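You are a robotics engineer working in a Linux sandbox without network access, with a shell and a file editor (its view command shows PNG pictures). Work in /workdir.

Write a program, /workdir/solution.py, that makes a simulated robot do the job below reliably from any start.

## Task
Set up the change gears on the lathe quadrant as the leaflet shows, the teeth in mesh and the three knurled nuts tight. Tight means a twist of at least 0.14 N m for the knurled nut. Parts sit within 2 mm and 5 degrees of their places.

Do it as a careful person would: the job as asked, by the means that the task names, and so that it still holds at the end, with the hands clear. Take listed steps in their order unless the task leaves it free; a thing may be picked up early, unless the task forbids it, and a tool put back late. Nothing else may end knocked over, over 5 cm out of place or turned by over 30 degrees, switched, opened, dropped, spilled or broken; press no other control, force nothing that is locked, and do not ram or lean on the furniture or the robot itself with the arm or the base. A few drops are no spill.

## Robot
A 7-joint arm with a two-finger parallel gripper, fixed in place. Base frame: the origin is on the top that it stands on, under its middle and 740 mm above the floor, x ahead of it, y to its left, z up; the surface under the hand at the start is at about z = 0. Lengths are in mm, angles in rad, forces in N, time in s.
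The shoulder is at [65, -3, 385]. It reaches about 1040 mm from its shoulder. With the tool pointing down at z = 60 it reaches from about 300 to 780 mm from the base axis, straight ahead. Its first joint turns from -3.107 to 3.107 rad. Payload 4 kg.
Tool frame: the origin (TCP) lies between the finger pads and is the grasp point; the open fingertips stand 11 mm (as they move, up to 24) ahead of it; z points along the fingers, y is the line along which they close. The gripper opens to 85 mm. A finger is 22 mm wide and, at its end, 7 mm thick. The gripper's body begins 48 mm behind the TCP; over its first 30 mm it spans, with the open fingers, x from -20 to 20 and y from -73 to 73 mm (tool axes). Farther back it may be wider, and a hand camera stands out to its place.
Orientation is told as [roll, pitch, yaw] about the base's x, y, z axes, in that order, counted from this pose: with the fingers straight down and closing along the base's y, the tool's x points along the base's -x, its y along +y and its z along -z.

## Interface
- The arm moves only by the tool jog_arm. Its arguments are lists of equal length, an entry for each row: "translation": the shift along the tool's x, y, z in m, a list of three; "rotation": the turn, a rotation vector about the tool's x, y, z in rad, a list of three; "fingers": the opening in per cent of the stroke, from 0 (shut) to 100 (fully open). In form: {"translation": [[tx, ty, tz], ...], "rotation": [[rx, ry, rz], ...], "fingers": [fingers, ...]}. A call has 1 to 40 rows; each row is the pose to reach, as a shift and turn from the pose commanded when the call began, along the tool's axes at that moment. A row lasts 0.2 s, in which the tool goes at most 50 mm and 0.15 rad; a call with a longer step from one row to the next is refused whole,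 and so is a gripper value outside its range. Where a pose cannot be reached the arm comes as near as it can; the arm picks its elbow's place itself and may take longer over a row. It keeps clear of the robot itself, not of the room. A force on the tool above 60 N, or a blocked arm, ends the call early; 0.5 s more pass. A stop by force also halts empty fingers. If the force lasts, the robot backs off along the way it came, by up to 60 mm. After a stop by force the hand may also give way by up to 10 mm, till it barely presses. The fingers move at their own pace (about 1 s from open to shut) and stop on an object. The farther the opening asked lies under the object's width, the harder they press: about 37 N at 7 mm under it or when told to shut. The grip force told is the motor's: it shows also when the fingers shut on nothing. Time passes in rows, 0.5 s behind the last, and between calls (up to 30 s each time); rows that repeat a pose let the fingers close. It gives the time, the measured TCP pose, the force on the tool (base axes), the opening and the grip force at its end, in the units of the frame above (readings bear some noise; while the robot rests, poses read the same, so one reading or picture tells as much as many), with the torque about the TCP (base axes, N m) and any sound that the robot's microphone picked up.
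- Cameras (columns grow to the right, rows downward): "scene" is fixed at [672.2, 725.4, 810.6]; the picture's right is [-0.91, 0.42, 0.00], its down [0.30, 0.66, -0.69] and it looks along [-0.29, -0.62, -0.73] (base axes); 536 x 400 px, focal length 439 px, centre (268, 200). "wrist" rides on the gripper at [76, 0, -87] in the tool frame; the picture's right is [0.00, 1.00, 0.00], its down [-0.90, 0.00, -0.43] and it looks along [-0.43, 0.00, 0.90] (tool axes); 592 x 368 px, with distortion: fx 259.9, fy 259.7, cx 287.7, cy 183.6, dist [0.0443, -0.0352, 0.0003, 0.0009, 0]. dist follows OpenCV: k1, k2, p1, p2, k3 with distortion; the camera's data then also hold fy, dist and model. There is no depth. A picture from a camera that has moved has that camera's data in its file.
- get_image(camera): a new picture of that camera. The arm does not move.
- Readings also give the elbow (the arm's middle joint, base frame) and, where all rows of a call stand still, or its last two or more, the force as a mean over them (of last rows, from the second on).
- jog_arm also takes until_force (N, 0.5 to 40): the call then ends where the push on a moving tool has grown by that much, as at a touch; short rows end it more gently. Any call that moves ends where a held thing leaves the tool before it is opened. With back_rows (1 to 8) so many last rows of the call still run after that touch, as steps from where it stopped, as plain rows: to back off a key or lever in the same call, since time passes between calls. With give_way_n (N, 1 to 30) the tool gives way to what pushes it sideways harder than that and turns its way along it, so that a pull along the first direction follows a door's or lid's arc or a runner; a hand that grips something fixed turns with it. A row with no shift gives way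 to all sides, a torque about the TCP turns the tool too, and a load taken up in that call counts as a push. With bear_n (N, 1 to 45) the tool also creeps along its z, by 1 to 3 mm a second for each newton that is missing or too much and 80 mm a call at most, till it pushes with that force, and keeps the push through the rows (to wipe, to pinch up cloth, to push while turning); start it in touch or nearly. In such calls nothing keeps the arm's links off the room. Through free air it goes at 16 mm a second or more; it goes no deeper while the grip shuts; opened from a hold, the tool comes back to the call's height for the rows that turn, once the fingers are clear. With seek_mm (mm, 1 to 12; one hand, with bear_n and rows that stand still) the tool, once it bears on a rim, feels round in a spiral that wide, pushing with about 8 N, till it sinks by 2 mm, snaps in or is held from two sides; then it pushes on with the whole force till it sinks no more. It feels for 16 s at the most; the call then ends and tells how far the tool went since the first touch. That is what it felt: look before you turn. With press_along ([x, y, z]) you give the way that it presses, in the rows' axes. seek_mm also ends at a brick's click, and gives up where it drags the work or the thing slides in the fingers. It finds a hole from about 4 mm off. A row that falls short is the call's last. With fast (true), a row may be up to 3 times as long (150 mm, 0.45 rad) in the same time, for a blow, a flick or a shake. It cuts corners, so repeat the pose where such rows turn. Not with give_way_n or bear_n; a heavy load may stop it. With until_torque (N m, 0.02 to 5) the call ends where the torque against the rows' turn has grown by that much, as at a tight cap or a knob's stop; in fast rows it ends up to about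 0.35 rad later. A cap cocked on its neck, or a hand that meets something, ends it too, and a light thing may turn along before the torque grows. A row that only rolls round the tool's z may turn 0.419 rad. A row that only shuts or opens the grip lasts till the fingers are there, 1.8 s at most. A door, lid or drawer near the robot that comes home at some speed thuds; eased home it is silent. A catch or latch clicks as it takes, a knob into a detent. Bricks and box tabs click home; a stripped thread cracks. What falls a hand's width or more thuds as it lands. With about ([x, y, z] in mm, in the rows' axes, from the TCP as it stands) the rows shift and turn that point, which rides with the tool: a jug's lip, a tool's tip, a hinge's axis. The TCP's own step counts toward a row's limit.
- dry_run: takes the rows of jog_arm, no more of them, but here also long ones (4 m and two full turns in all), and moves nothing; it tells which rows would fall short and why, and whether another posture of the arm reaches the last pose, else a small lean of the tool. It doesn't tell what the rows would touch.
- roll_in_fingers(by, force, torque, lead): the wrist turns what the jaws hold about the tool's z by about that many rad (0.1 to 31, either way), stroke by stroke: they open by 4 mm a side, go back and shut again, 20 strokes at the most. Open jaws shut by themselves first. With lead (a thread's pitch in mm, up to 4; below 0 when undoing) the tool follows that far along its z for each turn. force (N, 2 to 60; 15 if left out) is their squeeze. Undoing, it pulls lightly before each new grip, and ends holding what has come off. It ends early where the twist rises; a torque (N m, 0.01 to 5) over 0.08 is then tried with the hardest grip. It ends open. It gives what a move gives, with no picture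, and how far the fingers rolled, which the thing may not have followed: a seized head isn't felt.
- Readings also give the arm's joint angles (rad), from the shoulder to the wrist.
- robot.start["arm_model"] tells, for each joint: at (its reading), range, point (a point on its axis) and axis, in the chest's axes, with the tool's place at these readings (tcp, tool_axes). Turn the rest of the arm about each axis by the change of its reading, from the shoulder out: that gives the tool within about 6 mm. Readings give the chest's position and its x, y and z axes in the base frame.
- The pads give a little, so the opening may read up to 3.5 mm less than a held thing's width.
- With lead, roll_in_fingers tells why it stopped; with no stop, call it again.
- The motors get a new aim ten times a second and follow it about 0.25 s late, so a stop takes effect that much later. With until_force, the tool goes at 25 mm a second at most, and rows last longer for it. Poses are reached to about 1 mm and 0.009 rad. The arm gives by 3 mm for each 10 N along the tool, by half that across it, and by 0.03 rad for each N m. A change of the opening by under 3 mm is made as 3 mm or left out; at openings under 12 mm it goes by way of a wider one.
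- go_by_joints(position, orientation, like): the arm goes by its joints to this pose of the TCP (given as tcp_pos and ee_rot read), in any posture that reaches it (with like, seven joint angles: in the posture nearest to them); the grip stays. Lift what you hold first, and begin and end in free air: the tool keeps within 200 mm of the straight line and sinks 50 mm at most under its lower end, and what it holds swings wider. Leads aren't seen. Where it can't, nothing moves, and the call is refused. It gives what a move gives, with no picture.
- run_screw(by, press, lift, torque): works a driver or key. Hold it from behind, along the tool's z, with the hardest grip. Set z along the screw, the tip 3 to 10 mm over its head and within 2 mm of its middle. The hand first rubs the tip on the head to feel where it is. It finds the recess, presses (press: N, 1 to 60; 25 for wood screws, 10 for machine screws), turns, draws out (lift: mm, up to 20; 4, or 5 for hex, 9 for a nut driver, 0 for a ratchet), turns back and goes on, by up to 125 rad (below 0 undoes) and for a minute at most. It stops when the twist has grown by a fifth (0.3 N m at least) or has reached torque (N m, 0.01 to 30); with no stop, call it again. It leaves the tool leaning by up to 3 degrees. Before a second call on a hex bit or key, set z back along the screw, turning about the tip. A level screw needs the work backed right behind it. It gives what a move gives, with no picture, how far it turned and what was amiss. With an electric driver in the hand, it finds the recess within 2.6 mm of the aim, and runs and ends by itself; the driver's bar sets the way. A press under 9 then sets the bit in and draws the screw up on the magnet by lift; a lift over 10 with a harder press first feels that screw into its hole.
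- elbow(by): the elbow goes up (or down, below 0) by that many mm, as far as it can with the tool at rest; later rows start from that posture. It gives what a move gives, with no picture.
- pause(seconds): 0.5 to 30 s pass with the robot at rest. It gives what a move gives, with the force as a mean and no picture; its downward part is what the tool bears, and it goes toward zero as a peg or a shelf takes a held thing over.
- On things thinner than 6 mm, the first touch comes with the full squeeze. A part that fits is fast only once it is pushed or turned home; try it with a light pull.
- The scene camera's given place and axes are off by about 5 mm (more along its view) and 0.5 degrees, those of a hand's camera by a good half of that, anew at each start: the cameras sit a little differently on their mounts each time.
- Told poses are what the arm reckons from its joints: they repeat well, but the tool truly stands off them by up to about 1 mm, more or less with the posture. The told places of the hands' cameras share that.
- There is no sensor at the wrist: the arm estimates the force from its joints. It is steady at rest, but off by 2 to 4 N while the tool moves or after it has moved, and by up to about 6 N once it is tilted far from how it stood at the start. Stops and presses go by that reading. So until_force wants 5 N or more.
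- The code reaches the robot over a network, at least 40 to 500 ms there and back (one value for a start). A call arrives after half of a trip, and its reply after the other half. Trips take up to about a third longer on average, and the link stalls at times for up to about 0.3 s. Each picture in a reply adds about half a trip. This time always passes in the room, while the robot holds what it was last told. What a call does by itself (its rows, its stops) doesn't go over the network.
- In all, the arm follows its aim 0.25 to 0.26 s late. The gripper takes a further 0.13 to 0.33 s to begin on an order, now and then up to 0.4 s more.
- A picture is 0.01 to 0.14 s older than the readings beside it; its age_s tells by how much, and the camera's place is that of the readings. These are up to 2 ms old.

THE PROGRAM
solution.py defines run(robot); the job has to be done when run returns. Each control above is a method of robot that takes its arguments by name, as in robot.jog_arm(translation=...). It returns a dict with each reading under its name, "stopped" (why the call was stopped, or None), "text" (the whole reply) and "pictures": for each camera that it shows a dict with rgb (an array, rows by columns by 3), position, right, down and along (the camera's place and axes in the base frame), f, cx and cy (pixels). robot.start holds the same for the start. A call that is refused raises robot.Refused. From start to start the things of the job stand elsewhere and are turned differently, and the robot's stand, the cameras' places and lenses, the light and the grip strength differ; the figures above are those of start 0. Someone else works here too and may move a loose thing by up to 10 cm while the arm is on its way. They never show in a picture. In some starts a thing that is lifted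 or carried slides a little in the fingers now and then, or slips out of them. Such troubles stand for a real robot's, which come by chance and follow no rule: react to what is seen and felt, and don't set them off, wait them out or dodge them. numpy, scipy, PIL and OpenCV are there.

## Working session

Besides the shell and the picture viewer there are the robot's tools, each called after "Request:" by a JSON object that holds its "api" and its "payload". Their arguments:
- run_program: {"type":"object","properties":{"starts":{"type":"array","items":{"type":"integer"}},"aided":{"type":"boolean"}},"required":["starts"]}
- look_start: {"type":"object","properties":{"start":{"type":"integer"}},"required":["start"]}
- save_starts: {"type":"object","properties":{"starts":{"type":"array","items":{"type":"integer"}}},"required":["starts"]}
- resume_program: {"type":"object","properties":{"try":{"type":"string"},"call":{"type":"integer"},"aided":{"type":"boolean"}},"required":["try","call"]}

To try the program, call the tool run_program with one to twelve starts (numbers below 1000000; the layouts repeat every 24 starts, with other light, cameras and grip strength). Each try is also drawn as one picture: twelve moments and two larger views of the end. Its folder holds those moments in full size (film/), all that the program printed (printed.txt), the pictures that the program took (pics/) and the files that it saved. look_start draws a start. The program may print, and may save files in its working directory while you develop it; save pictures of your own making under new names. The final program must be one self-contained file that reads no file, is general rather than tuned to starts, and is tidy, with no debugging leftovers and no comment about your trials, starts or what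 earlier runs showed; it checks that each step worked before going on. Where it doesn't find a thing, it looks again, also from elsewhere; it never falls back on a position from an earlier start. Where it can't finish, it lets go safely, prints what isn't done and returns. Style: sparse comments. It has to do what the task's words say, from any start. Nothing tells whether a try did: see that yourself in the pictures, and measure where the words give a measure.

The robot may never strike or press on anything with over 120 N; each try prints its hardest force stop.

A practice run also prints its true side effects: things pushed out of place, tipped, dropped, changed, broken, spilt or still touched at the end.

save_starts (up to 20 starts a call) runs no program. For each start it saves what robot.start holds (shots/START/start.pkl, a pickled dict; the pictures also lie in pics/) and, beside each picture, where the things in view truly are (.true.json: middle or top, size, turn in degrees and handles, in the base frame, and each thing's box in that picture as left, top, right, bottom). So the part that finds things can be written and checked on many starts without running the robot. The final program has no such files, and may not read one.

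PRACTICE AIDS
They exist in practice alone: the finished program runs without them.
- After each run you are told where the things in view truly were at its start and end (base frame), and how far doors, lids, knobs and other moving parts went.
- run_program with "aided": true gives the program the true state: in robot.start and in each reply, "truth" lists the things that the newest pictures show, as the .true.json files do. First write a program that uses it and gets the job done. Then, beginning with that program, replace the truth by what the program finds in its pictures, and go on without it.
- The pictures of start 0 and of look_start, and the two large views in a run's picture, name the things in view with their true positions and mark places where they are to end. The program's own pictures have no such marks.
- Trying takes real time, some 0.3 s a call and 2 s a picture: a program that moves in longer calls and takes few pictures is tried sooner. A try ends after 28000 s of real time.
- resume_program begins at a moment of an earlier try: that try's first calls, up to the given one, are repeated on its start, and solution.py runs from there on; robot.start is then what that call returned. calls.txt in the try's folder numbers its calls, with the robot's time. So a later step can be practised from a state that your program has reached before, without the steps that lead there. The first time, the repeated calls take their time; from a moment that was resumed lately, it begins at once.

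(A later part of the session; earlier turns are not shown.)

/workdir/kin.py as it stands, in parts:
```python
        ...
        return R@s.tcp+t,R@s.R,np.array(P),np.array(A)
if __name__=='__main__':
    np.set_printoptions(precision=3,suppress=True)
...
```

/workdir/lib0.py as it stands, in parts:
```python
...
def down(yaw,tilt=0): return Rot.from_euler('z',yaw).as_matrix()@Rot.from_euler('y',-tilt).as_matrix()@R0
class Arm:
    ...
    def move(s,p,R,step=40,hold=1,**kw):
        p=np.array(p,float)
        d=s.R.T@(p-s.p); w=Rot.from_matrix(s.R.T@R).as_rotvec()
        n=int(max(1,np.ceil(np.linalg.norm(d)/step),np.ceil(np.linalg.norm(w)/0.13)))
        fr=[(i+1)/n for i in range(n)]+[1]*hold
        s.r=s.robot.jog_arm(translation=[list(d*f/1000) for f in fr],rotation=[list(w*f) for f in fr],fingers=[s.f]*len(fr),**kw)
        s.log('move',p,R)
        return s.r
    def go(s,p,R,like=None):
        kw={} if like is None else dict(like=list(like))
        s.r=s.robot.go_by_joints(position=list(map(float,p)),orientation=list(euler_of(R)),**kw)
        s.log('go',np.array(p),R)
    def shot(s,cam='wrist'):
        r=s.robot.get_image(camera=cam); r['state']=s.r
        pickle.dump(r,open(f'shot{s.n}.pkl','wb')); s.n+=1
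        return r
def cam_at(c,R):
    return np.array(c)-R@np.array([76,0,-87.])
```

View /workdir/v/a.png

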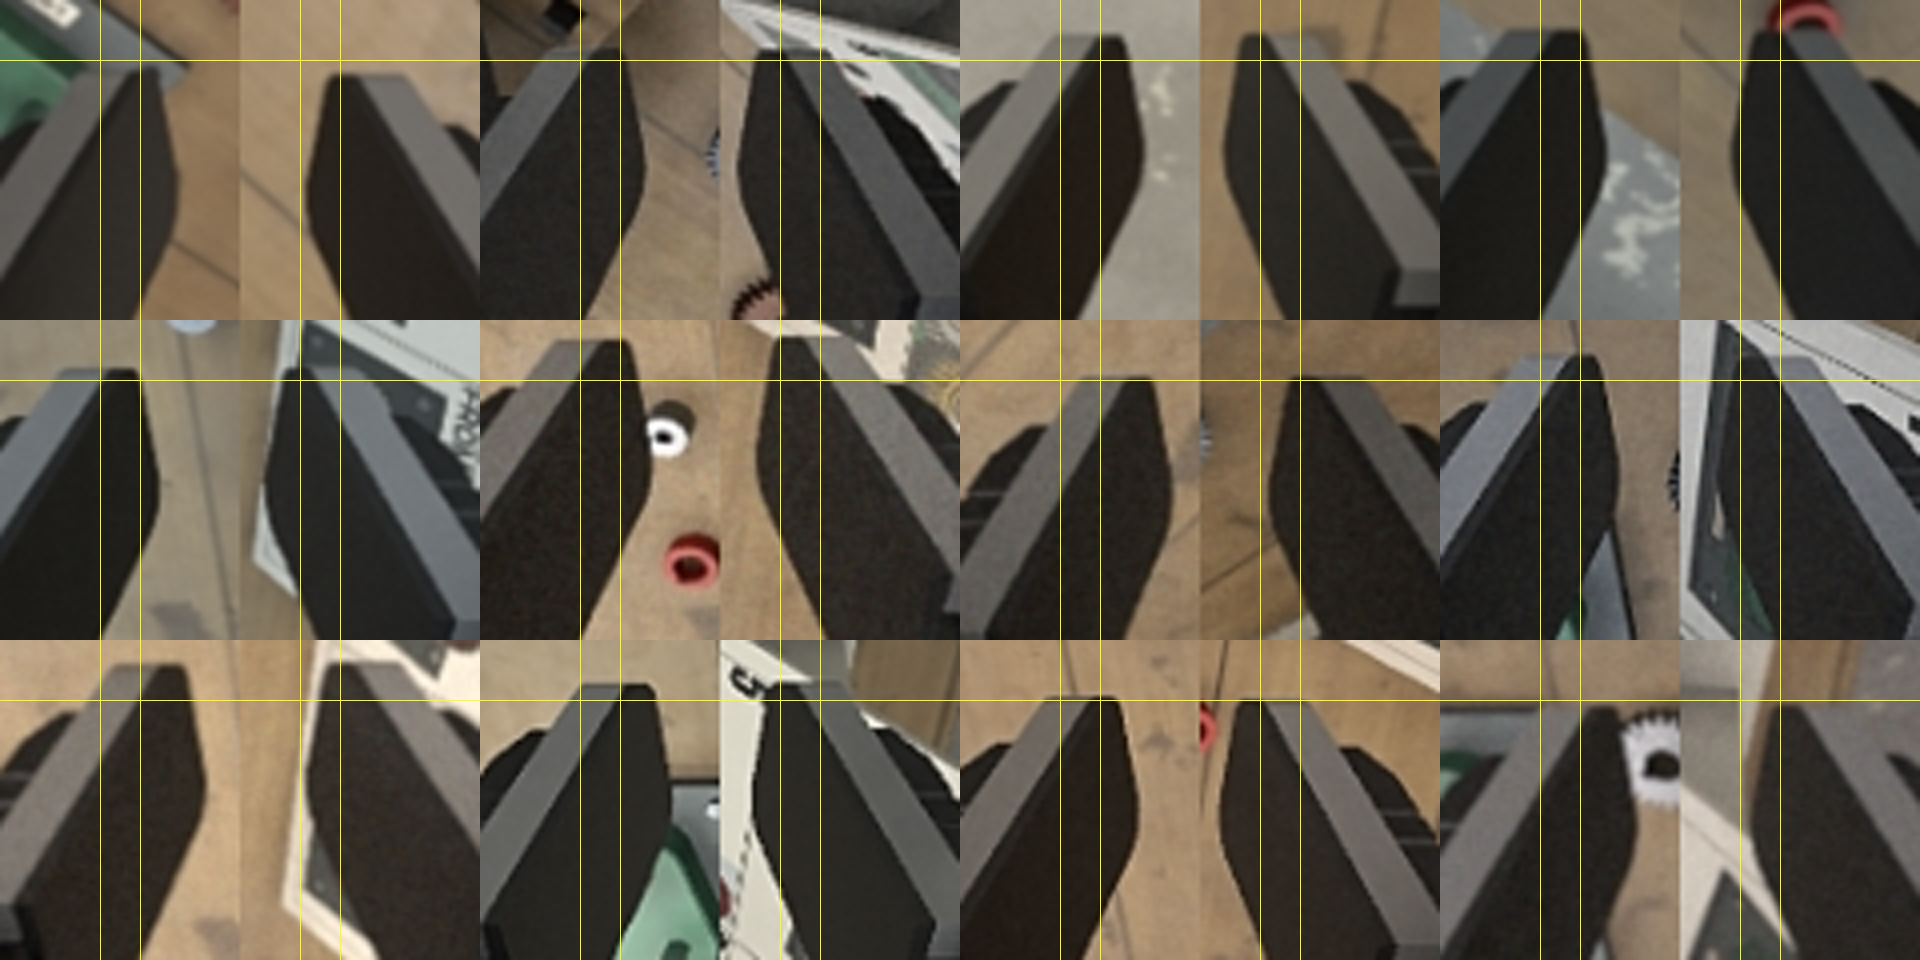

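```bash
cd /workdir; python3 - <<'E'
import pickle,numpy as np
from scipy.spatial.transform import Rotation as Rot
from scipy.optimize import least_squares
np.set_printoptions(precision=4,suppress=True)
D=[]
d=pickle.load(open('shots/4/start.pkl','rb'))
L=[(d,d['pictures']['wrist'])]
for i in range(18):
    r=pickle.load(open(f'runs/005_start4/shot{i}.pkl','rb')); L.append((r['state'],r['pictures']['wrist']))
for s,pic in L:
    Rt=Rot.from_euler('xyz',s['ee_rot']).as_matrix()@np.diag([-1.,1,-1])
    C=np.array([pic['right'],pic['down'],pic['along']]).T
    D.append((np.array(s['tcp_pos']),Rt,pic['position'],C))
def res(x):
    o=[]
    for p,R,c,C in D:
        o+=list(p+R@x[:3]+x[3:6]-c); o+=list(100*Rot.from_matrix(Rot.from_rotvec(x[9:12]).as_matrix()@R@Rot.from_rotvec(x[6:9]).as_matrix()@C.T).as_rotvec())
    return np.array(o)
r=least_squares(res,[76,0,-86,0,0,0,-.349,-.349,1.542,0,0,0]); print(r.x); print(r.fun.reshape(-1,6).round(2))
E
```

```text
[ 76.2144  -0.0115 -86.9143   0.7617   1.9634  -0.9479  -0.349   -0.3488
   1.5423  -0.0001  -0.001   -0.0006]
[[-0.05  0.05 -0.23  0.02 -0.01  0.02]
 [ 0.18  0.22  0.08 -0.02  0.11  0.2 ]
 [-0.24  0.11  0.03  0.02 -0.05 -0.02]
 [ 0.18  0.17  0.21  0.01 -0.06 -0.06]
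 [-0.08  0.11  0.03 -0.13 -0.01 -0.  ]
 [-0.08  0.07 -0.09  0.04  0.01  0.  ]
 [-0.42 -0.21  0.47  0.03 -0.07 -0.02]
 [-0.18  0.07 -0.29  0.04 -0.02 -0.07]
 [ 0.34  0.01  0.03 -0.15  0.04  0.04]
 [ 0.34 -0.62 -0.25  0.1   0.02 -0.03]
 [-0.15 -0.26 -0.19 -0.07 -0.02 -0.02]
 [ 0.25  0.06 -0.09  0.02  0.09 -0.05]
 [-0.03 -0.01  0.2   0.02  0.1  -0.02]
 [ 0.04  0.17  0.05  0.02  0.04 -0.02]
 [-0.12  0.33  0.17 -0.   -0.08  0.02]
 [-0.32  0.23  0.27 -0.01 -0.09  0.01]
 [ 0.1  -0.27  0.02  0.07 -0.1   0.06]
 [ 0.1  -0.04  0.02  0.02 -0.02 -0.08]
 [ 0.15 -0.2  -0.42 -0.04  0.11  0.03]]
```

```bash
cd /workdir; cat lib0.py > solution.py; cat >> solution.py <<'E'
def look(a,target,yaw,dist,tilt=0):
    R=down(yaw,tilt)
    along=R@np.array([-0.4305,0,0.9026])
    a.move(cam_at(np.array(target)-along*dist,R),R,hold=3); a.shot()
def run(robot):
    a=Arm(robot)
    a.go([500,220,250],down(np.pi))
    Q=[497,222,25]
    for yaw,d in ((np.pi/2,190),(3*np.pi/4,160),(np.pi,170),(np.pi,260),(5*np.pi/4,160),(3*np.pi/2,170),(np.pi,160)):
        look(a,Q,yaw,d)
    a.move([500,220,200],down(3*np.pi/4))
    look(a,[497,222,30],np.pi/2,190,0.45)
    a.move([500,220,200],down(3*np.pi/4))
    R=down(np.pi)
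    for f in (100,80,60,40,20,0,40):
        a.f=f; a.move([700,100,60] if f<100 else [700,100,150],R,hold=6); print(f,a.r['finger_gap'],a.r['finger_force']); a.shot()
    a.f=100
    a.move([620,277,100],R)
    for yaw in (np.pi,np.pi*1.25,np.pi*1.5):
        a.move([620,277,60],down(yaw),hold=3)
        a.move(np.array([620,277,45])-down(yaw)@np.array([45,0,0]),down(yaw),hold=3); a.shot()
    a.move([620,277,200],R)
    a.shot('scene')
E
```

```text
(no output)
```

Request:
{"api": "run_program", "payload": {"starts": [4]}}

```text
start 4: the program ran to its end; ended at 73 s after 45 calls; force stops 0; side effects: none; picture: runs/006_start4/film.png
truly, at the start (base frame, mm): keyed bush middle [412.0, 311.0, 14.0], turned -8.0 degrees; keyed bush middle [620.0, 277.0, 14.0], turned 72.0 degrees; keyed bush middle [555.0, 308.0, 14.0], turned -27.0 degrees; bright steel gear middle [259.0, 193.0, 6.0], turned -31.0 degrees; black iron gear middle [374.0, 0.0, 6.0], turned -83.0 degrees; yellow brass gear middle [441.0, 147.0, 6.0], turned -74.0 degrees; brown fiber gear middle [309.0, 362.0, 6.0], turned 84.0 degrees; red spacing collar middle [358.0, 207.0, 6.0], turned -99.0 degrees; red spacing collar middle [691.0, 231.0, 6.0], turned 117.0 degrees; knurled nut middle [813.0, 344.0, 8.0], turned 34.0 degrees; knurled nut middle [516.0, 76.0, 8.0], turned 77.0 degrees; knurled nut middle [605.0, 164.0, 8.0], turned 171.0 degrees; change gear leaflet middle [544.0, 567.0, 133.0], turned 2.0 degrees
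truly, at the end (base frame, mm): keyed bush middle [412.0, 311.0, 14.0], turned -8.0 degrees; keyed bush middle [620.0, 277.0, 14.0], turned 72.0 degrees; keyed bush middle [555.0, 308.0, 14.0], turned -27.0 degrees; bright steel gear middle [259.0, 193.0, 6.0], turned -31.0 degrees; black iron gear middle [374.0, 0.0, 6.0], turned -83.0 degrees; yellow brass gear middle [441.0, 147.0, 6.0], turned -74.0 degrees; brown fiber gear middle [309.0, 362.0, 6.0], turned 84.0 degrees; red spacing collar middle [358.0, 207.0, 6.0], turned -99.0 degrees; red spacing collar middle [691.0, 231.0, 6.0], turned 117.0 degrees; knurled nut middle [813.0, 344.0, 8.0], turned 34.0 degrees; knurled nut middle [516.0, 76.0, 8.0], turned 77.0 degrees; knurled nut middle [605.0, 164.0, 8.0], turned 171.0 degrees; change gear leaflet middle [544.0, 567.0, 133.0], turned 2.0 degrees
18 -0.0009] None [-1.8, 0.0, -0.1] [0.606, 0.97, 0.782, 1.908, -1.384, 1.098, -0.552] 34.5 []
move [500. 220. 200.] [0.  0.4 0.4] [-0.0007 -0.0035  0.0018] None [-1.4, -0.5, -0.9] [1.047, 0.848, 1.009, 1.667, -0.798, 1.087, -0.579] 37.0 []
move [700. 100. 150.] [-0.8  0.5 -1.3] [0.004  0.003  0.0036] None [0.1, -0.1, 0.3] [0.431, 1.122, 0.73, 0.991, -0.691, 1.246, 0.204] 40.2 []
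100 85.2 0.1
move [700. 100.  60.] [-0.1  0.1  0.2] [ 0.      0.     -0.0026] None [-0.1, 0.2, 0.2] [0.428, 1.248, 0.703, 1.014, -0.754, 1.107, 0.229] 42.9 []
80 68.4 0.1
move [700. 100.  60.] [-0.1  0.1  0.1] [ 0.      0.     -0.0026] None [-0.1, 0.1, 0.2] [0.428, 1.248, 0.703, 1.014, -0.754, 1.107, 0.229] 45.2 []
60 51.2 0.1
move [700. 100.  60.] [ 0.4 -0.5 -0.4] [0.     0.     0.0046] None [-0.8, -0.1, 0.8] [0.426, 1.25, 0.7, 1.012, -0.752, 1.107, 0.237] 47.5 []
40 34.4 0.0
move [700. 100.  60.] [-0.4 -0.2 -0.6] [ 0.      0.     -0.0036] None [-1.4, 0.1, 0.4] [0.428, 1.248, 0.702, 1.018, -0.754, 1.105, 0.23] 49.8 []
20 17.2 0.0
move [700. 100.  60.] [0.7 0.2 0.8] [ 0.      0.     -0.0036] None [-1.5, 1.3, -0.1] [0.426, 1.248, 0.702, 1.011, -0.752, 1.108, 0.227] 52.1 []
0 0.0 28.8
move [700. 100.  60.] [-0.5 -0.2 -0.4] [0.     0.     0.0056] None [-0.3, -0.7, -0.1] [0.428, 1.246, 0.698, 1.018, -0.75, 1.103, 0.237] 54.4 []
40 34.0 0.1
move [620. 277. 100.] [-0.2  0.6 -0.3] [-0.007   0.001   0.0036] None [-1.6, 0.6, -0.5] [0.778, 1.154, 0.742, 1.133, -0.75, 1.119, -0.03] 56.7 []
move [620. 277.  60.] [ 0.5  0.1 -0.1] [ 0.002  -0.002  -0.0056] None [-0.7, 1.0, 0.0] [0.763, 1.208, 0.705, 1.141, -0.778, 1.047, -0.017] 58.2 []
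move [575. 277.  45.] [ 0.  -0.3 -0.2] [0.004  0.     0.0016] None [-0.1, -1.0, 0.2] [0.834, 1.168, 0.689, 1.337, -0.822, 0.929, 0.052] 59.8 []
move [620. 277.  60.] [0.3 0.1 0.4] [-0.0028 -0.      0.0002] None [-2.1, -0.4, -0.5] [0.705, 1.173, 0.557, 1.134, -0.618, 0.993, 0.689] 62.8 []
move [588.2 245.2  45. ] [-0.8  0.5  0. ] [-0.0028 -0.      0.0002] None [-1.1, 1.8, 0.3] [0.702, 1.119, 0.518, 1.342, -0.635, 0.846, 0.784] 64.4 []
move [620. 277.  60.] [ 0.6 -0.6 -0.2] [ 0.004  -0.     -0.0032] None [-1.4, 0.2, 0.1] [0.623, 1.143, 0.375, 1.133, -0.429, 0.939, 1.37] 67.4 []
move [620. 232.  45.] [-0.1 -0.3  0.1] [ 0.003   0.002  -0.0002] None [0.1, 1.1, 0.6] [0.557, 1.129, 0.347, 1.223, -0.422, 0.859, 1.454] 69.1 []
move [620. 277. 200.] [-0.1  1.2  0.1] [-0.002  -0.004   0.0036] None [-1.2, -0.3, -1.1] [0.78, 1.012, 0.768, 1.08, -0.661, 1.274, -0.082] 72.8 []
```

```bash
cd /workdir; cat > camlib.py <<'E'
import pickle,numpy as np,cv2
from scipy.spatial.transform import Rotation as Rot
from scipy.ndimage import map_coordinates
R0=np.diag([-1.,1,-1])
M0=Rot.from_rotvec([-0.349,-0.3489,1.5423]).as_matrix(); T0=np.array([76.2,0,-86.9])
class View:
    def __init__(s,r):
        s.pic=r['pictures']['wrist']; st=r['state']; s.img=s.pic['rgb'].astype(np.float32)
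        s.p=np.array(st['tcp_pos']); s.R=Rot.from_euler('xyz',st['ee_rot']).as_matrix()@R0
        s.C=np.array([s.pic['right'],s.pic['down'],s.pic['along']]).T; s.c=np.array(s.pic['position'])
    def pose(s,m):
        return s.p+s.R@(T0+m[:3]), s.R@M0@Rot.from_rotvec(m[3:6]).as_matrix()
    def proj(s,X,m=np.zeros(6)):
        c,C=s.pose(m); v=(X-c)@C; x=v[...,0]/v[...,2]; y=v[...,1]/v[...,2]
        k1,k2,p1,p2,k3=s.pic['dist']; r2=x*x+y*y; f=1+k1*r2+k2*r2*r2
        xd=x*f+2*p1*x*y+p2*(r2+2*x*x); yd=y*f+p1*(r2+2*y*y)+2*p2*x*y
        return np.stack([xd*s.pic['f']+s.pic['cx'],yd*s.pic['fy']+s.pic['cy']],-1)
    def rect(s,cx,cy,z,hw,hh,res,m=np.zeros(6),yaw=0):
        u,v=np.meshgrid(np.arange(-hw,hw,res),-np.arange(-hh,hh,res))
        X=np.stack([cx+u*np.cos(yaw)-v*np.sin(yaw),cy+u*np.sin(yaw)+v*np.cos(yaw),u*0+z],-1)
        uv=s.proj(X,m).astype(np.float32)
        return cv2.remap(s.pic['rgb'],uv[...,0],uv[...,1],cv2.INTER_CUBIC)
def load(run,i): return View(pickle.load(open(f'{run}/shot{i}.pkl','rb')))
E
python3 - <<'E'
from camlib import *
ims=[]
for i in (0,2,5,6):
    v=load('runs/006_start4',i); im=v.rect(497,222,6,110,70,0.25)[:,:,::-1].copy()
    ims.append(im)
cv2.imwrite('v/a.png',np.vstack([np.hstack(ims[:2]),np.hstack(ims[2:])]))
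ims=[]
for i,(x,y) in ((7,(180,90)),(15,(190,60)),(16,(190,60)),(17,(190,60)),(10,(190,150)),(12,(190,150))):
    v=load('runs/006_start4',i); ims.append(cv2.resize(v.pic['rgb'][y:y+180,x:x+210,::-1],None,fx=3,fy=3,interpolation=cv2.INTER_CUBIC))
cv2.imwrite('v/b.png',np.vstack([np.hstack(ims[:3]),np.hstack(ims[3:])]))
E
```

```text
(no output)
```

View /workdir/v/a.png

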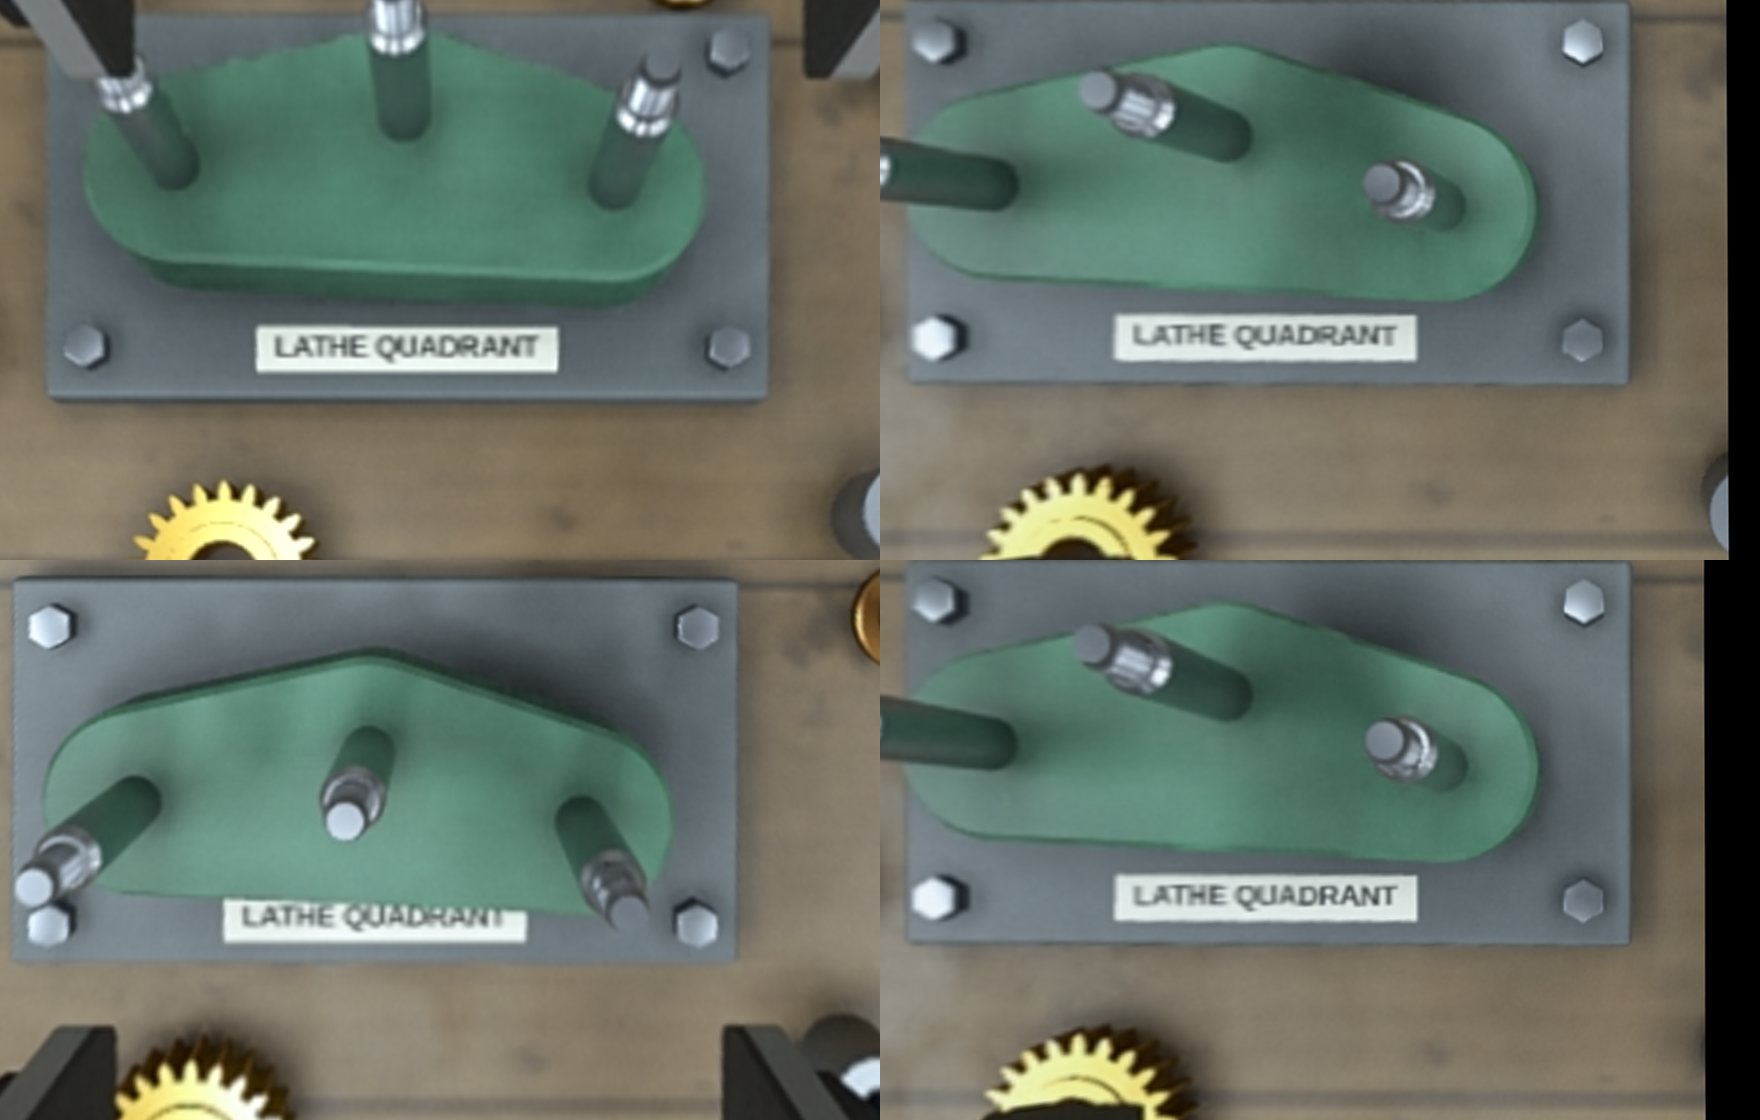

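View /workdir/v/b.png

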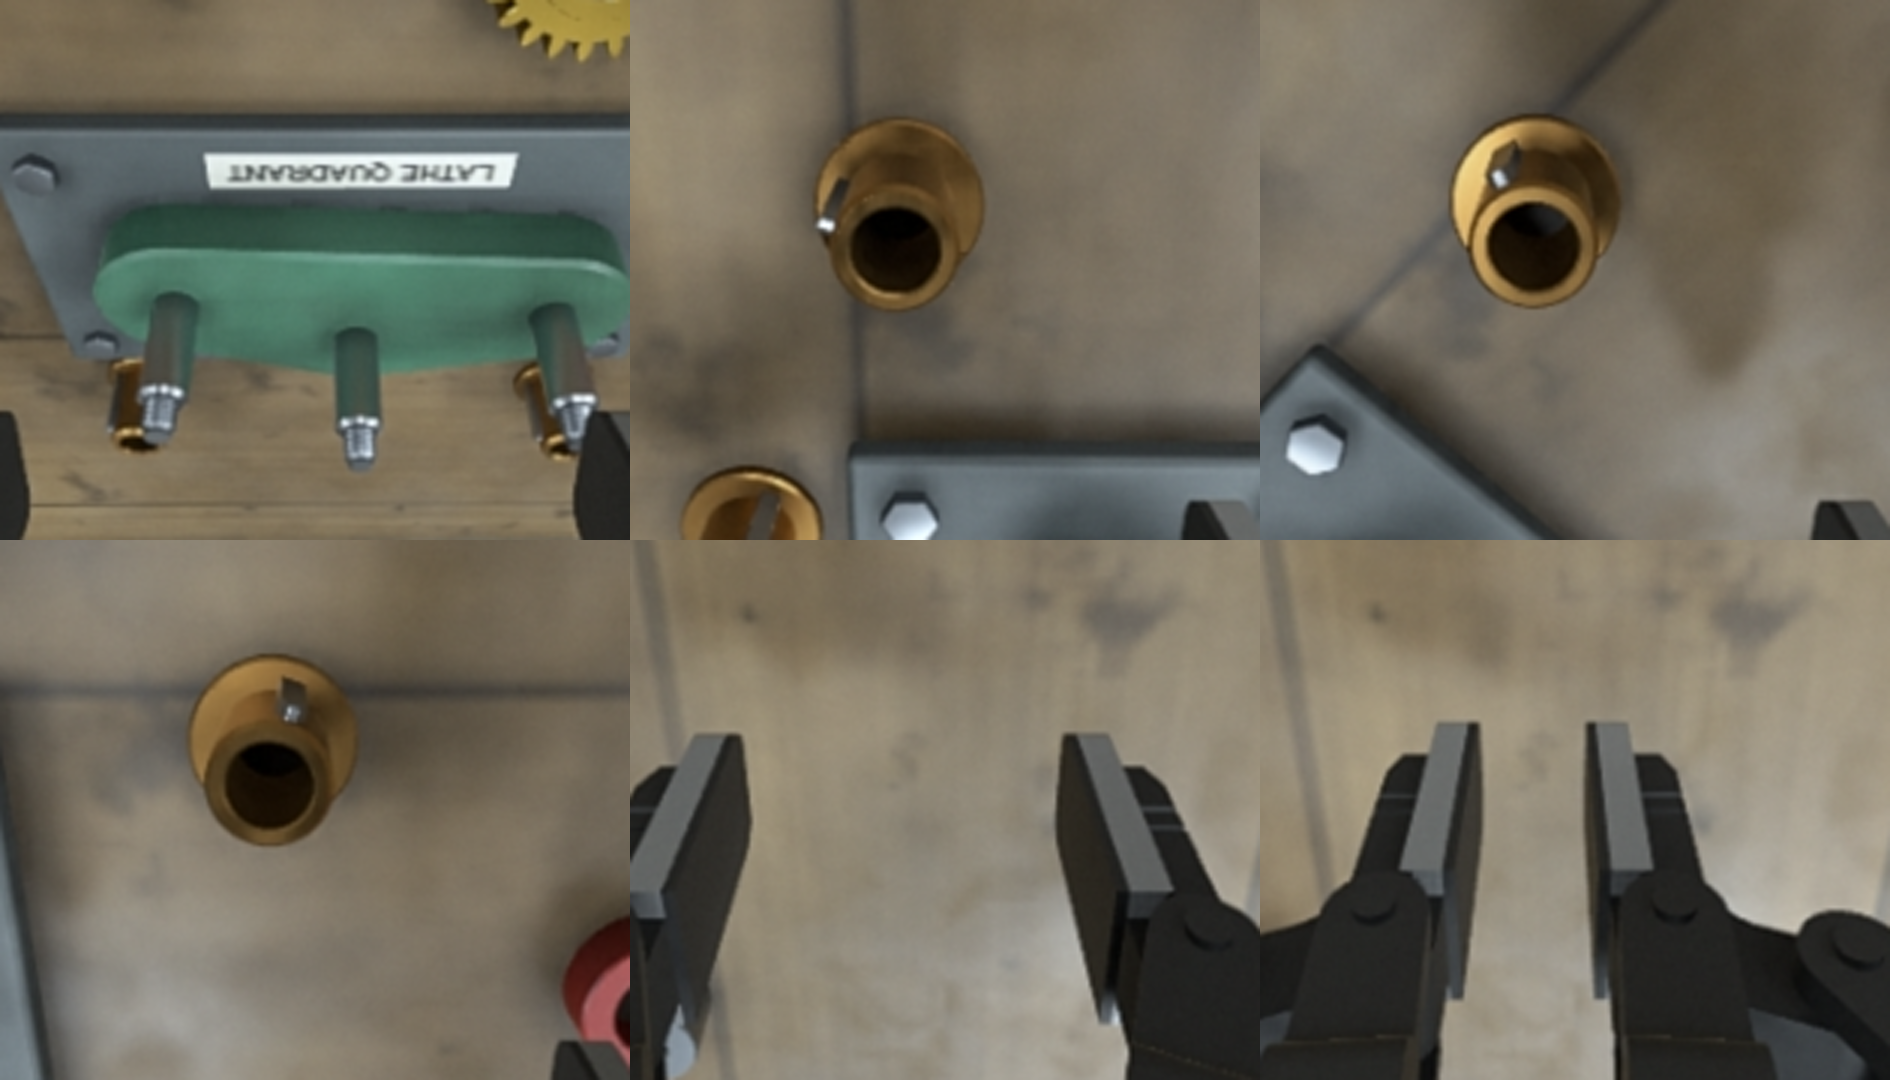

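```bash
cd /workdir; cat > geo.py <<'E'
from camlib import *
from scipy.optimize import least_squares
np.set_printoptions(precision=3,suppress=True,linewidth=150)
V=[load('runs/006_start4',i) for i in range(8)]+[load('runs/005_start4',i) for i in (9,10,11)]
def seg(a,b,n):
    a=np.array(a,float);b=np.array(b,float);t=np.linspace(.08,.92,n)[:,None]
    return a+t*(b-a),np.tile((b-a)/np.linalg.norm(b-a),(n,1))
def rect(cx,cy,w,h,z,n):
    c=[(cx-w/2,cy-h/2,z),(cx+w/2,cy-h/2,z),(cx+w/2,cy+h/2,z),(cx-w/2,cy+h/2,z)]
    return [seg(c[i],c[(i+1)%4],max(4,int(n*(w if i%2==0 else h)))) for i in range(4)]
def circ(x,y,z,r,n,a0=0,a1=2*np.pi):
    a=np.linspace(a0,a1,n,endpoint=False)
    return np.stack([x+r*np.cos(a),y+r*np.sin(a),z+0*a],1),np.stack([-np.sin(a),np.cos(a),0*a],1)
def edges(v,uv,n,rad):
    s=np.arange(-rad-1,rad+1.01,.25)
    P=uv[:,None]+s[None,:,None]*n[:,None]
    I=cv2.remap(v.img,P[...,0].astype(np.float32),P[...,1].astype(np.float32),cv2.INTER_CUBIC)
    g=np.linalg.norm(I[:,8:]-I[:,:-8],axis=2); s=s[4:-4]
    k=np.argmax(g*np.exp(-.5*(s/rad)**2),1); 
    for _ in range(3):
        k=np.clip(k,1,len(s)-2); i=np.arange(len(k)); k=k+np.argmax(np.stack([g[i,k-1],g[i,k],g[i,k+1]]),0)-1
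    ok=(k>0)&(k<len(s)-1); k=np.clip(k,1,len(s)-2)
    a,b,c=g[i,k-1],g[i,k],g[i,k+1]; d=s[k]+.25*np.clip(.5*(a-c)/np.minimum(a-2*b+c,-1e-6),-1,1)
    ok&=(b>15)&(uv[:,0]>3)&(uv[:,0]<588)&(uv[:,1]>3)&(uv[:,1]<364)
    return d,ok
names='mx my mz rx ry rz qx qy qa L W zp lx ly lw lh zl ax ay bx by cx cy zt rt'.split()
x0=np.array([0,0,0,0,0,0,486,234,0,180,95,6,0,-38,75,11,6,-49,-2,1,10,48,-6,57,3.5],float)
def model(x,v):
    g=dict(zip(names,x)); parts=rect(0,0,g['L'],g['W'],g['zp'],.15)+rect(g['lx'],g['ly'],g['lw'],g['lh'],g['zl'],.5)
    for k in 'abc': parts.append(circ(g[k+'x'],g[k+'y'],g['zt'],g['rt'],20))
    P=np.vstack([p for p,t in parts]);T=np.vstack([t for p,t in parts]); ids=np.concatenate([[i]*len(p) for i,(p,t) in enumerate(parts)])
    R=Rot.from_euler('z',g['qa']).as_matrix()
    return P@R.T+[g['qx'],g['qy'],0],T@R.T,ids
def draw(x,sel,fn):
    ims=[]
    for j in sel:
        v=V[j];P,T,_=model(x,v);uv=v.proj(P,x[:6]); im=cv2.resize(v.pic['rgb'][:,:,::-1],None,fx=2.4,fy=2.4,interpolation=cv2.INTER_CUBIC)
        for u in uv: cv2.circle(im,tuple(((u+.5)*2.4).astype(int)),1,(0,0,255),-1)
        ims.append(im[100:800,300:1100])
    cv2.imwrite(fn,np.vstack([np.hstack(ims[:2]),np.hstack(ims[2:])]))
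def fit(x,free,rads):
    idx=[names.index(n) for n in free]
    for rad in rads:
        obs=[]
        for v in V:
            P,T,ids=model(x,v);uv=v.proj(P,x[:6]);t=v.proj(P+T*.1,x[:6])-uv;t/=np.linalg.norm(t,axis=1)[:,None];n=np.stack([t[:,1],-t[:,0]],1)
            d,ok=edges(v,uv,n,rad); obs.append((uv+d[:,None]*n,n,ok,ids))
        def res(y):
            xx=x.copy();xx[idx]=y
            return np.concatenate([(((v.proj(model(xx,v)[0],xx[:6])-o)*n).sum(1))[ok] for v,(o,n,ok,_) in zip(V,obs)]+[xx[:3]*.3])
        r=least_squares(res,x[idx],loss='cauchy',f_scale=rad/6,x_scale='jac'); x=x.copy();x[idx]=r.x
        print(rad,np.median(abs(r.fun)))
    print({n:round(float(a),4) for n,a in zip(names,x)})
    return x
if __name__=='__main__':
    x=fit(x0,names[:9],(8,6,4,3))
    x=fit(x,names[:17],(4,3,2,2))
    def ray(v,u,m):
        c,C=v.pose(m); p=v.pic; K=np.array([[p['f'],0,p['cx']],[0,p['fy'],p['cy']],[0,0,1]])
        n=cv2.undistortPoints(np.array([[u]],float),K,np.array(p['dist']))[0,0]; d=C@[n[0],n[1],1]; return c,d/np.linalg.norm(d)
    # tips picked in the rectified pictures (z=6 plane, nominal mount)
    pk={2:{'b':(1098-880,90),'c':(1383-880,184)},5:{'a':(35,886-560),'b':(345,820-560),'c':(628,912-560)},0:{'c':(663,64)}}
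    for k in 'bc':
        A=np.zeros((3,3));b=np.zeros(3)
        for j,d in pk.items():
            if k in d:
                u=V[j].proj(np.array([497-110+d[k][0]*.25,222+70-d[k][1]*.25,6.])); c,dd=ray(V[j],u,x[:6]); M=np.eye(3)-np.outer(dd,dd);A+=M;b+=M@c
        X=np.linalg.solve(A,b); print(k,X-[x[6],x[7],0]); x[names.index(k+'x')]=X[0]-x[6];x[names.index(k+'y')]=X[1]-x[7]; x[names.index('zt')]=X[2]
    u=V[5].proj(np.array([497-110+35*.25,222+70-326*.25,6.])); c,dd=ray(V[5],u,x[:6]); X=c+dd*(x[names.index('zt')]-c[2])/dd[2]; x[17:19]=X[:2]-x[6:8]
    x=fit(x,names,(3,2,2,1.5,1.5))
    print(np.hypot(*(x[17:19]-x[19:21])),np.hypot(*(x[21:23]-x[19:21])))
    np.save('geo4.npy',x); draw(x,(0,2,5,7),'v/a.png')
E
python3 geo.py
```

```text
8 2.8876957839632773
6 1.9556660900858516
4 0.9775836591589953
3 0.7385213495217267
{'mx': -0.3512, 'my': 2.5107, 'mz': -3.4093, 'rx': 0.0076, 'ry': 0.0017, 'rz': -0.0131, 'qx': 484.5892, 'qy': 231.482, 'qa': 0.0084, 'L': 180.0, 'W': 95.0, 'zp': 6.0, 'lx': 0.0, 'ly': -38.0, 'lw': 75.0, 'lh': 11.0, 'zl': 6.0, 'ax': -49.0, 'ay': -2.0, 'bx': 1.0, 'by': 10.0, 'cx': 48.0, 'cy': -6.0, 'zt': 57.0, 'rt': 3.5}Traceback (most recent call last):
  File "/workdir/geo.py", line 57, in <module>
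    x=fit(x,names[:17],(4,3,2,2))
  File "/workdir/geo.py", line 51, in fit
    r=least_squares(res,x[idx],loss='cauchy',f_scale=rad/6,x_scale='jac'); x=x.copy();x[idx]=r.x
    return func(*args, **kwargs)
    result = trf(vector_fun.fun, vector_fun.jac, x0, f0, J0, lb, ub, ftol, xtol,
                 gtol, max_nfev, x_scale, loss_function, tr_solver,
                 tr_options.copy(), verbose, callback=callback_wrapped)
    return trf_no_bounds(
        fun, jac, x0, f0, J0, ftol, xtol, gtol, max_nfev, x_scale,
        loss_function, tr_solver, tr_options, verbose, callback=callback)
    f_new = fun(x_new)
    self._update_fun()
    ~~~~~~~~~~~~~~~~^^
    self.f = self.fun_wrapped(xp_copy(self.x))
             ~~~~~~~~~~~~~~~~^^^^^^^^^^^^^^^^^
    return np.atleast_1d(self.fun(x))
                         ~~~~~~~~^^^
    return self.f(x, *self.args, **self.kwargs)
           ~~~~~~^^^^^^^^^^^^^^^^^^^^^^^^^^^^^^
  File "/workdir/geo.py", line 50, in res
    return np.concatenate([(((v.proj(model(xx,v)[0],xx[:6])-o)*n).sum(1))[ok] for v,(o,n,ok,_) in zip(V,obs)]+[xx[:3]*.3])
                              ~~~~~~~~~~~~~~~~~~~~~~~~~~~~~^~
ValueError: operands could not be broadcast together with shapes (216,2) (226,2) 
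```

View /workdir/v/a.png

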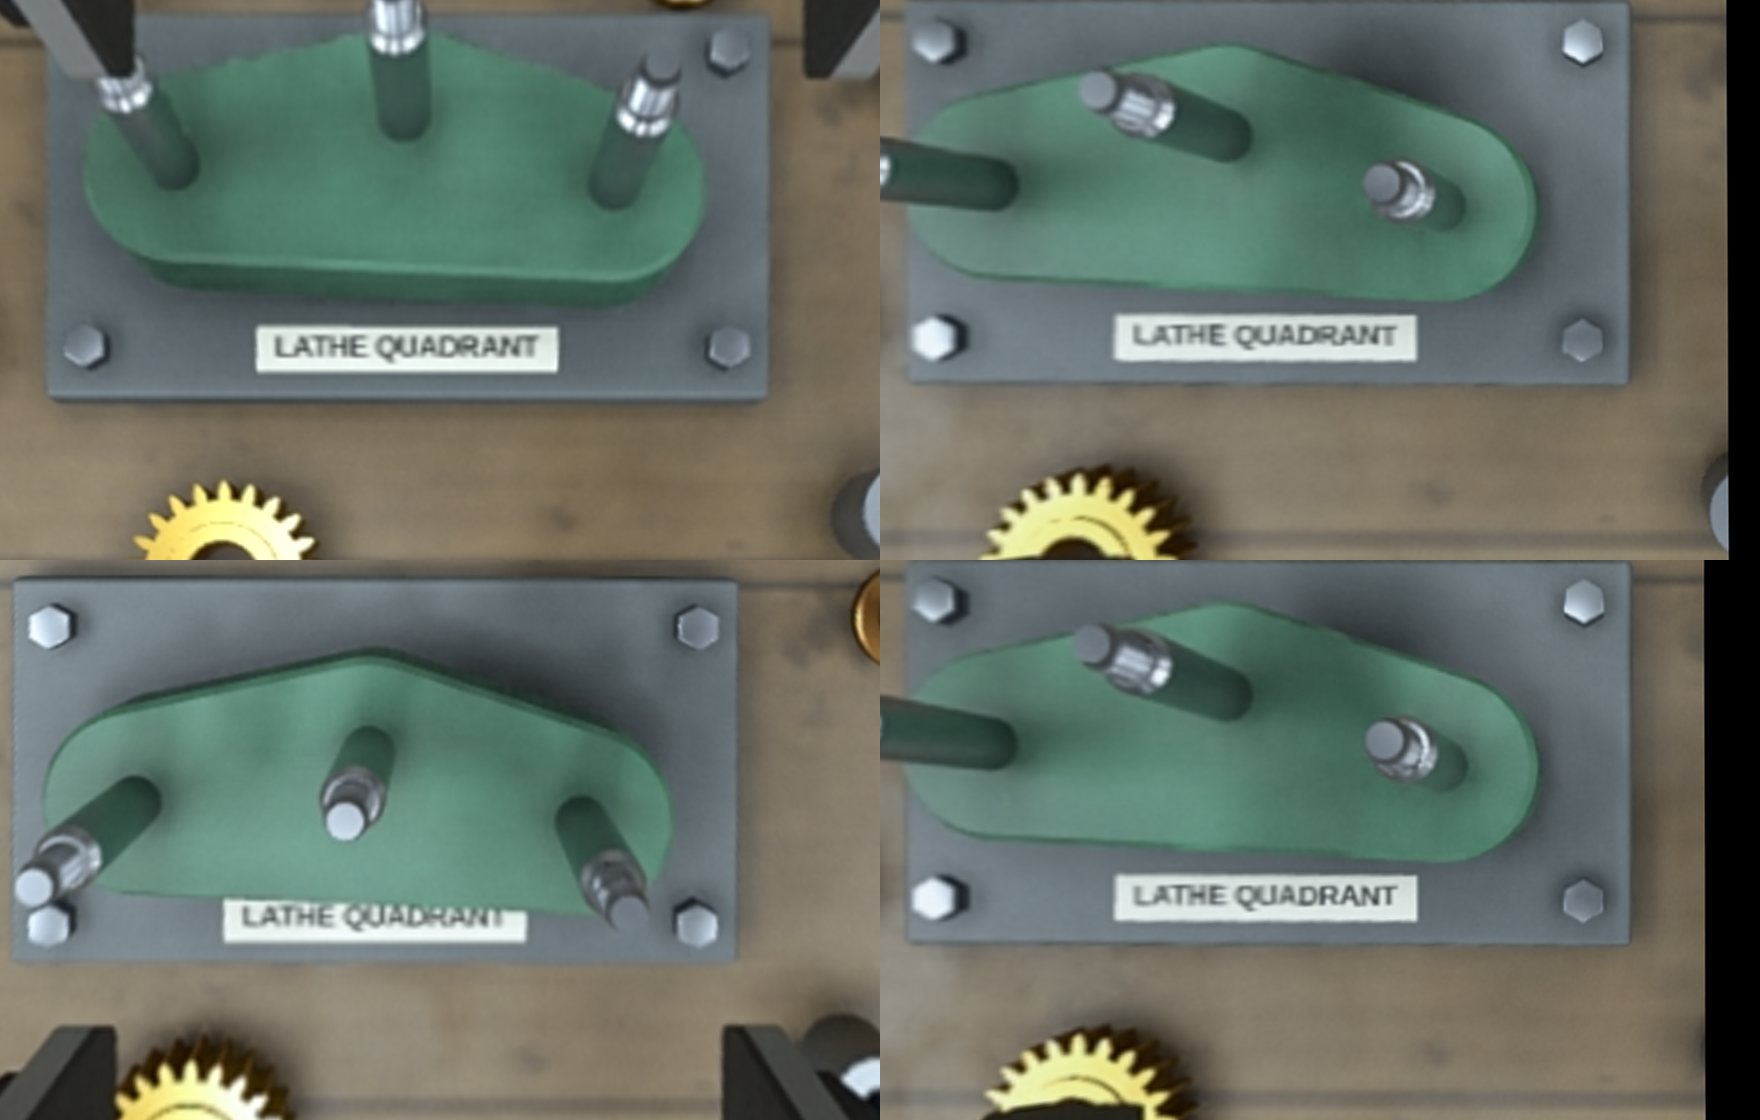

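```bash
cd /workdir; sed -i 's/max(4,int(n\*(w if i%2==0 else h)))/n[i%2]/; s/g\[.zp.\],.15)/g["zp"],(24,14))/; s/g\[.zl.\],.5)/g["zl"],(20,5))/; s/180,95,6,0,-38,75,11,6/180,95,6,0,-36,75,11,6/' geo.py; sed -i 's/x=fit(x0,names\[:9\],(8,6,4,3))/x=fit(x0,names[:9],(10,8,6,6,4,4,3))/; s/x=fit(x,names\[:17\],(4,3,2,2))/x=fit(x,names[:17],(4,4,3,3,2,2))/' geo.py; python3 geo.py
```

```text
10 3.43330916358652
8 1.4345176821714607
6 0.6859511671708363
6 0.6077879921599311
4 0.5330084869766162
4 0.5227399743847605
3 0.470887497694803
{'mx': -0.1155, 'my': 3.2574, 'mz': 0.16, 'rx': 0.0039, 'ry': 0.0039, 'rz': -0.0073, 'qx': 484.4859, 'qy': 239.7104, 'qa': 0.0069, 'L': 180.0, 'W': 95.0, 'zp': 6.0, 'lx': 0.0, 'ly': -36.0, 'lw': 75.0, 'lh': 11.0, 'zl': 6.0, 'ax': -49.0, 'ay': -2.0, 'bx': 1.0, 'by': 10.0, 'cx': 48.0, 'cy': -6.0, 'zt': 57.0, 'rt': 3.5}
4 0.31023494241553934
4 0.3368950981566252
3 0.30574791247272276
3 0.3021860587002184
2 0.2529614989162794
2 0.2458586268943448
{'mx': -0.5208, 'my': 3.7839, 'mz': 0.2432, 'rx': 0.0016, 'ry': 0.0019, 'rz': -0.0032, 'qx': 484.477, 'qy': 239.5913, 'qa': 0.0019, 'L': 178.7804, 'W': 94.0951, 'zp': 7.0283, 'lx': 0.1941, 'ly': -35.8485, 'lw': 74.1229, 'lh': 11.2041, 'zl': 8.693, 'ax': -49.0, 'ay': -2.0, 'bx': 1.0, 'by': 10.0, 'cx': 48.0, 'cy': -6.0, 'zt': 57.0, 'rt': 3.5}
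b [ 0.684  9.945 64.397]
c [47.364 -5.139 64.17 ]
3 0.22004421951312855
2 0.18988804700905132
2 0.18696496791463224
1.5 0.1791414377024788
1.5 0.17832942650232397
{'mx': -0.1781, 'my': 3.2144, 'mz': 0.9933, 'rx': 0.0003, 'ry': 0.0039, 'rz': -0.0024, 'qx': 484.6003, 'qy': 239.6974, 'qa': 0.002, 'L': 178.8227, 'W': 94.1323, 'zp': 6.374, 'lx': 0.1709, 'ly': -35.812, 'lw': 74.2013, 'lh': 11.2054, 'zl': 8.0142, 'ax': -51.0216, 'ay': -0.874, 'bx': 0.1336, 'by': 10.0448, 'cx': 47.1375, 'cy': -5.2432, 'zt': 63.5196, 'rt': 2.9645}
52.307481477813106 49.427604331555784
```

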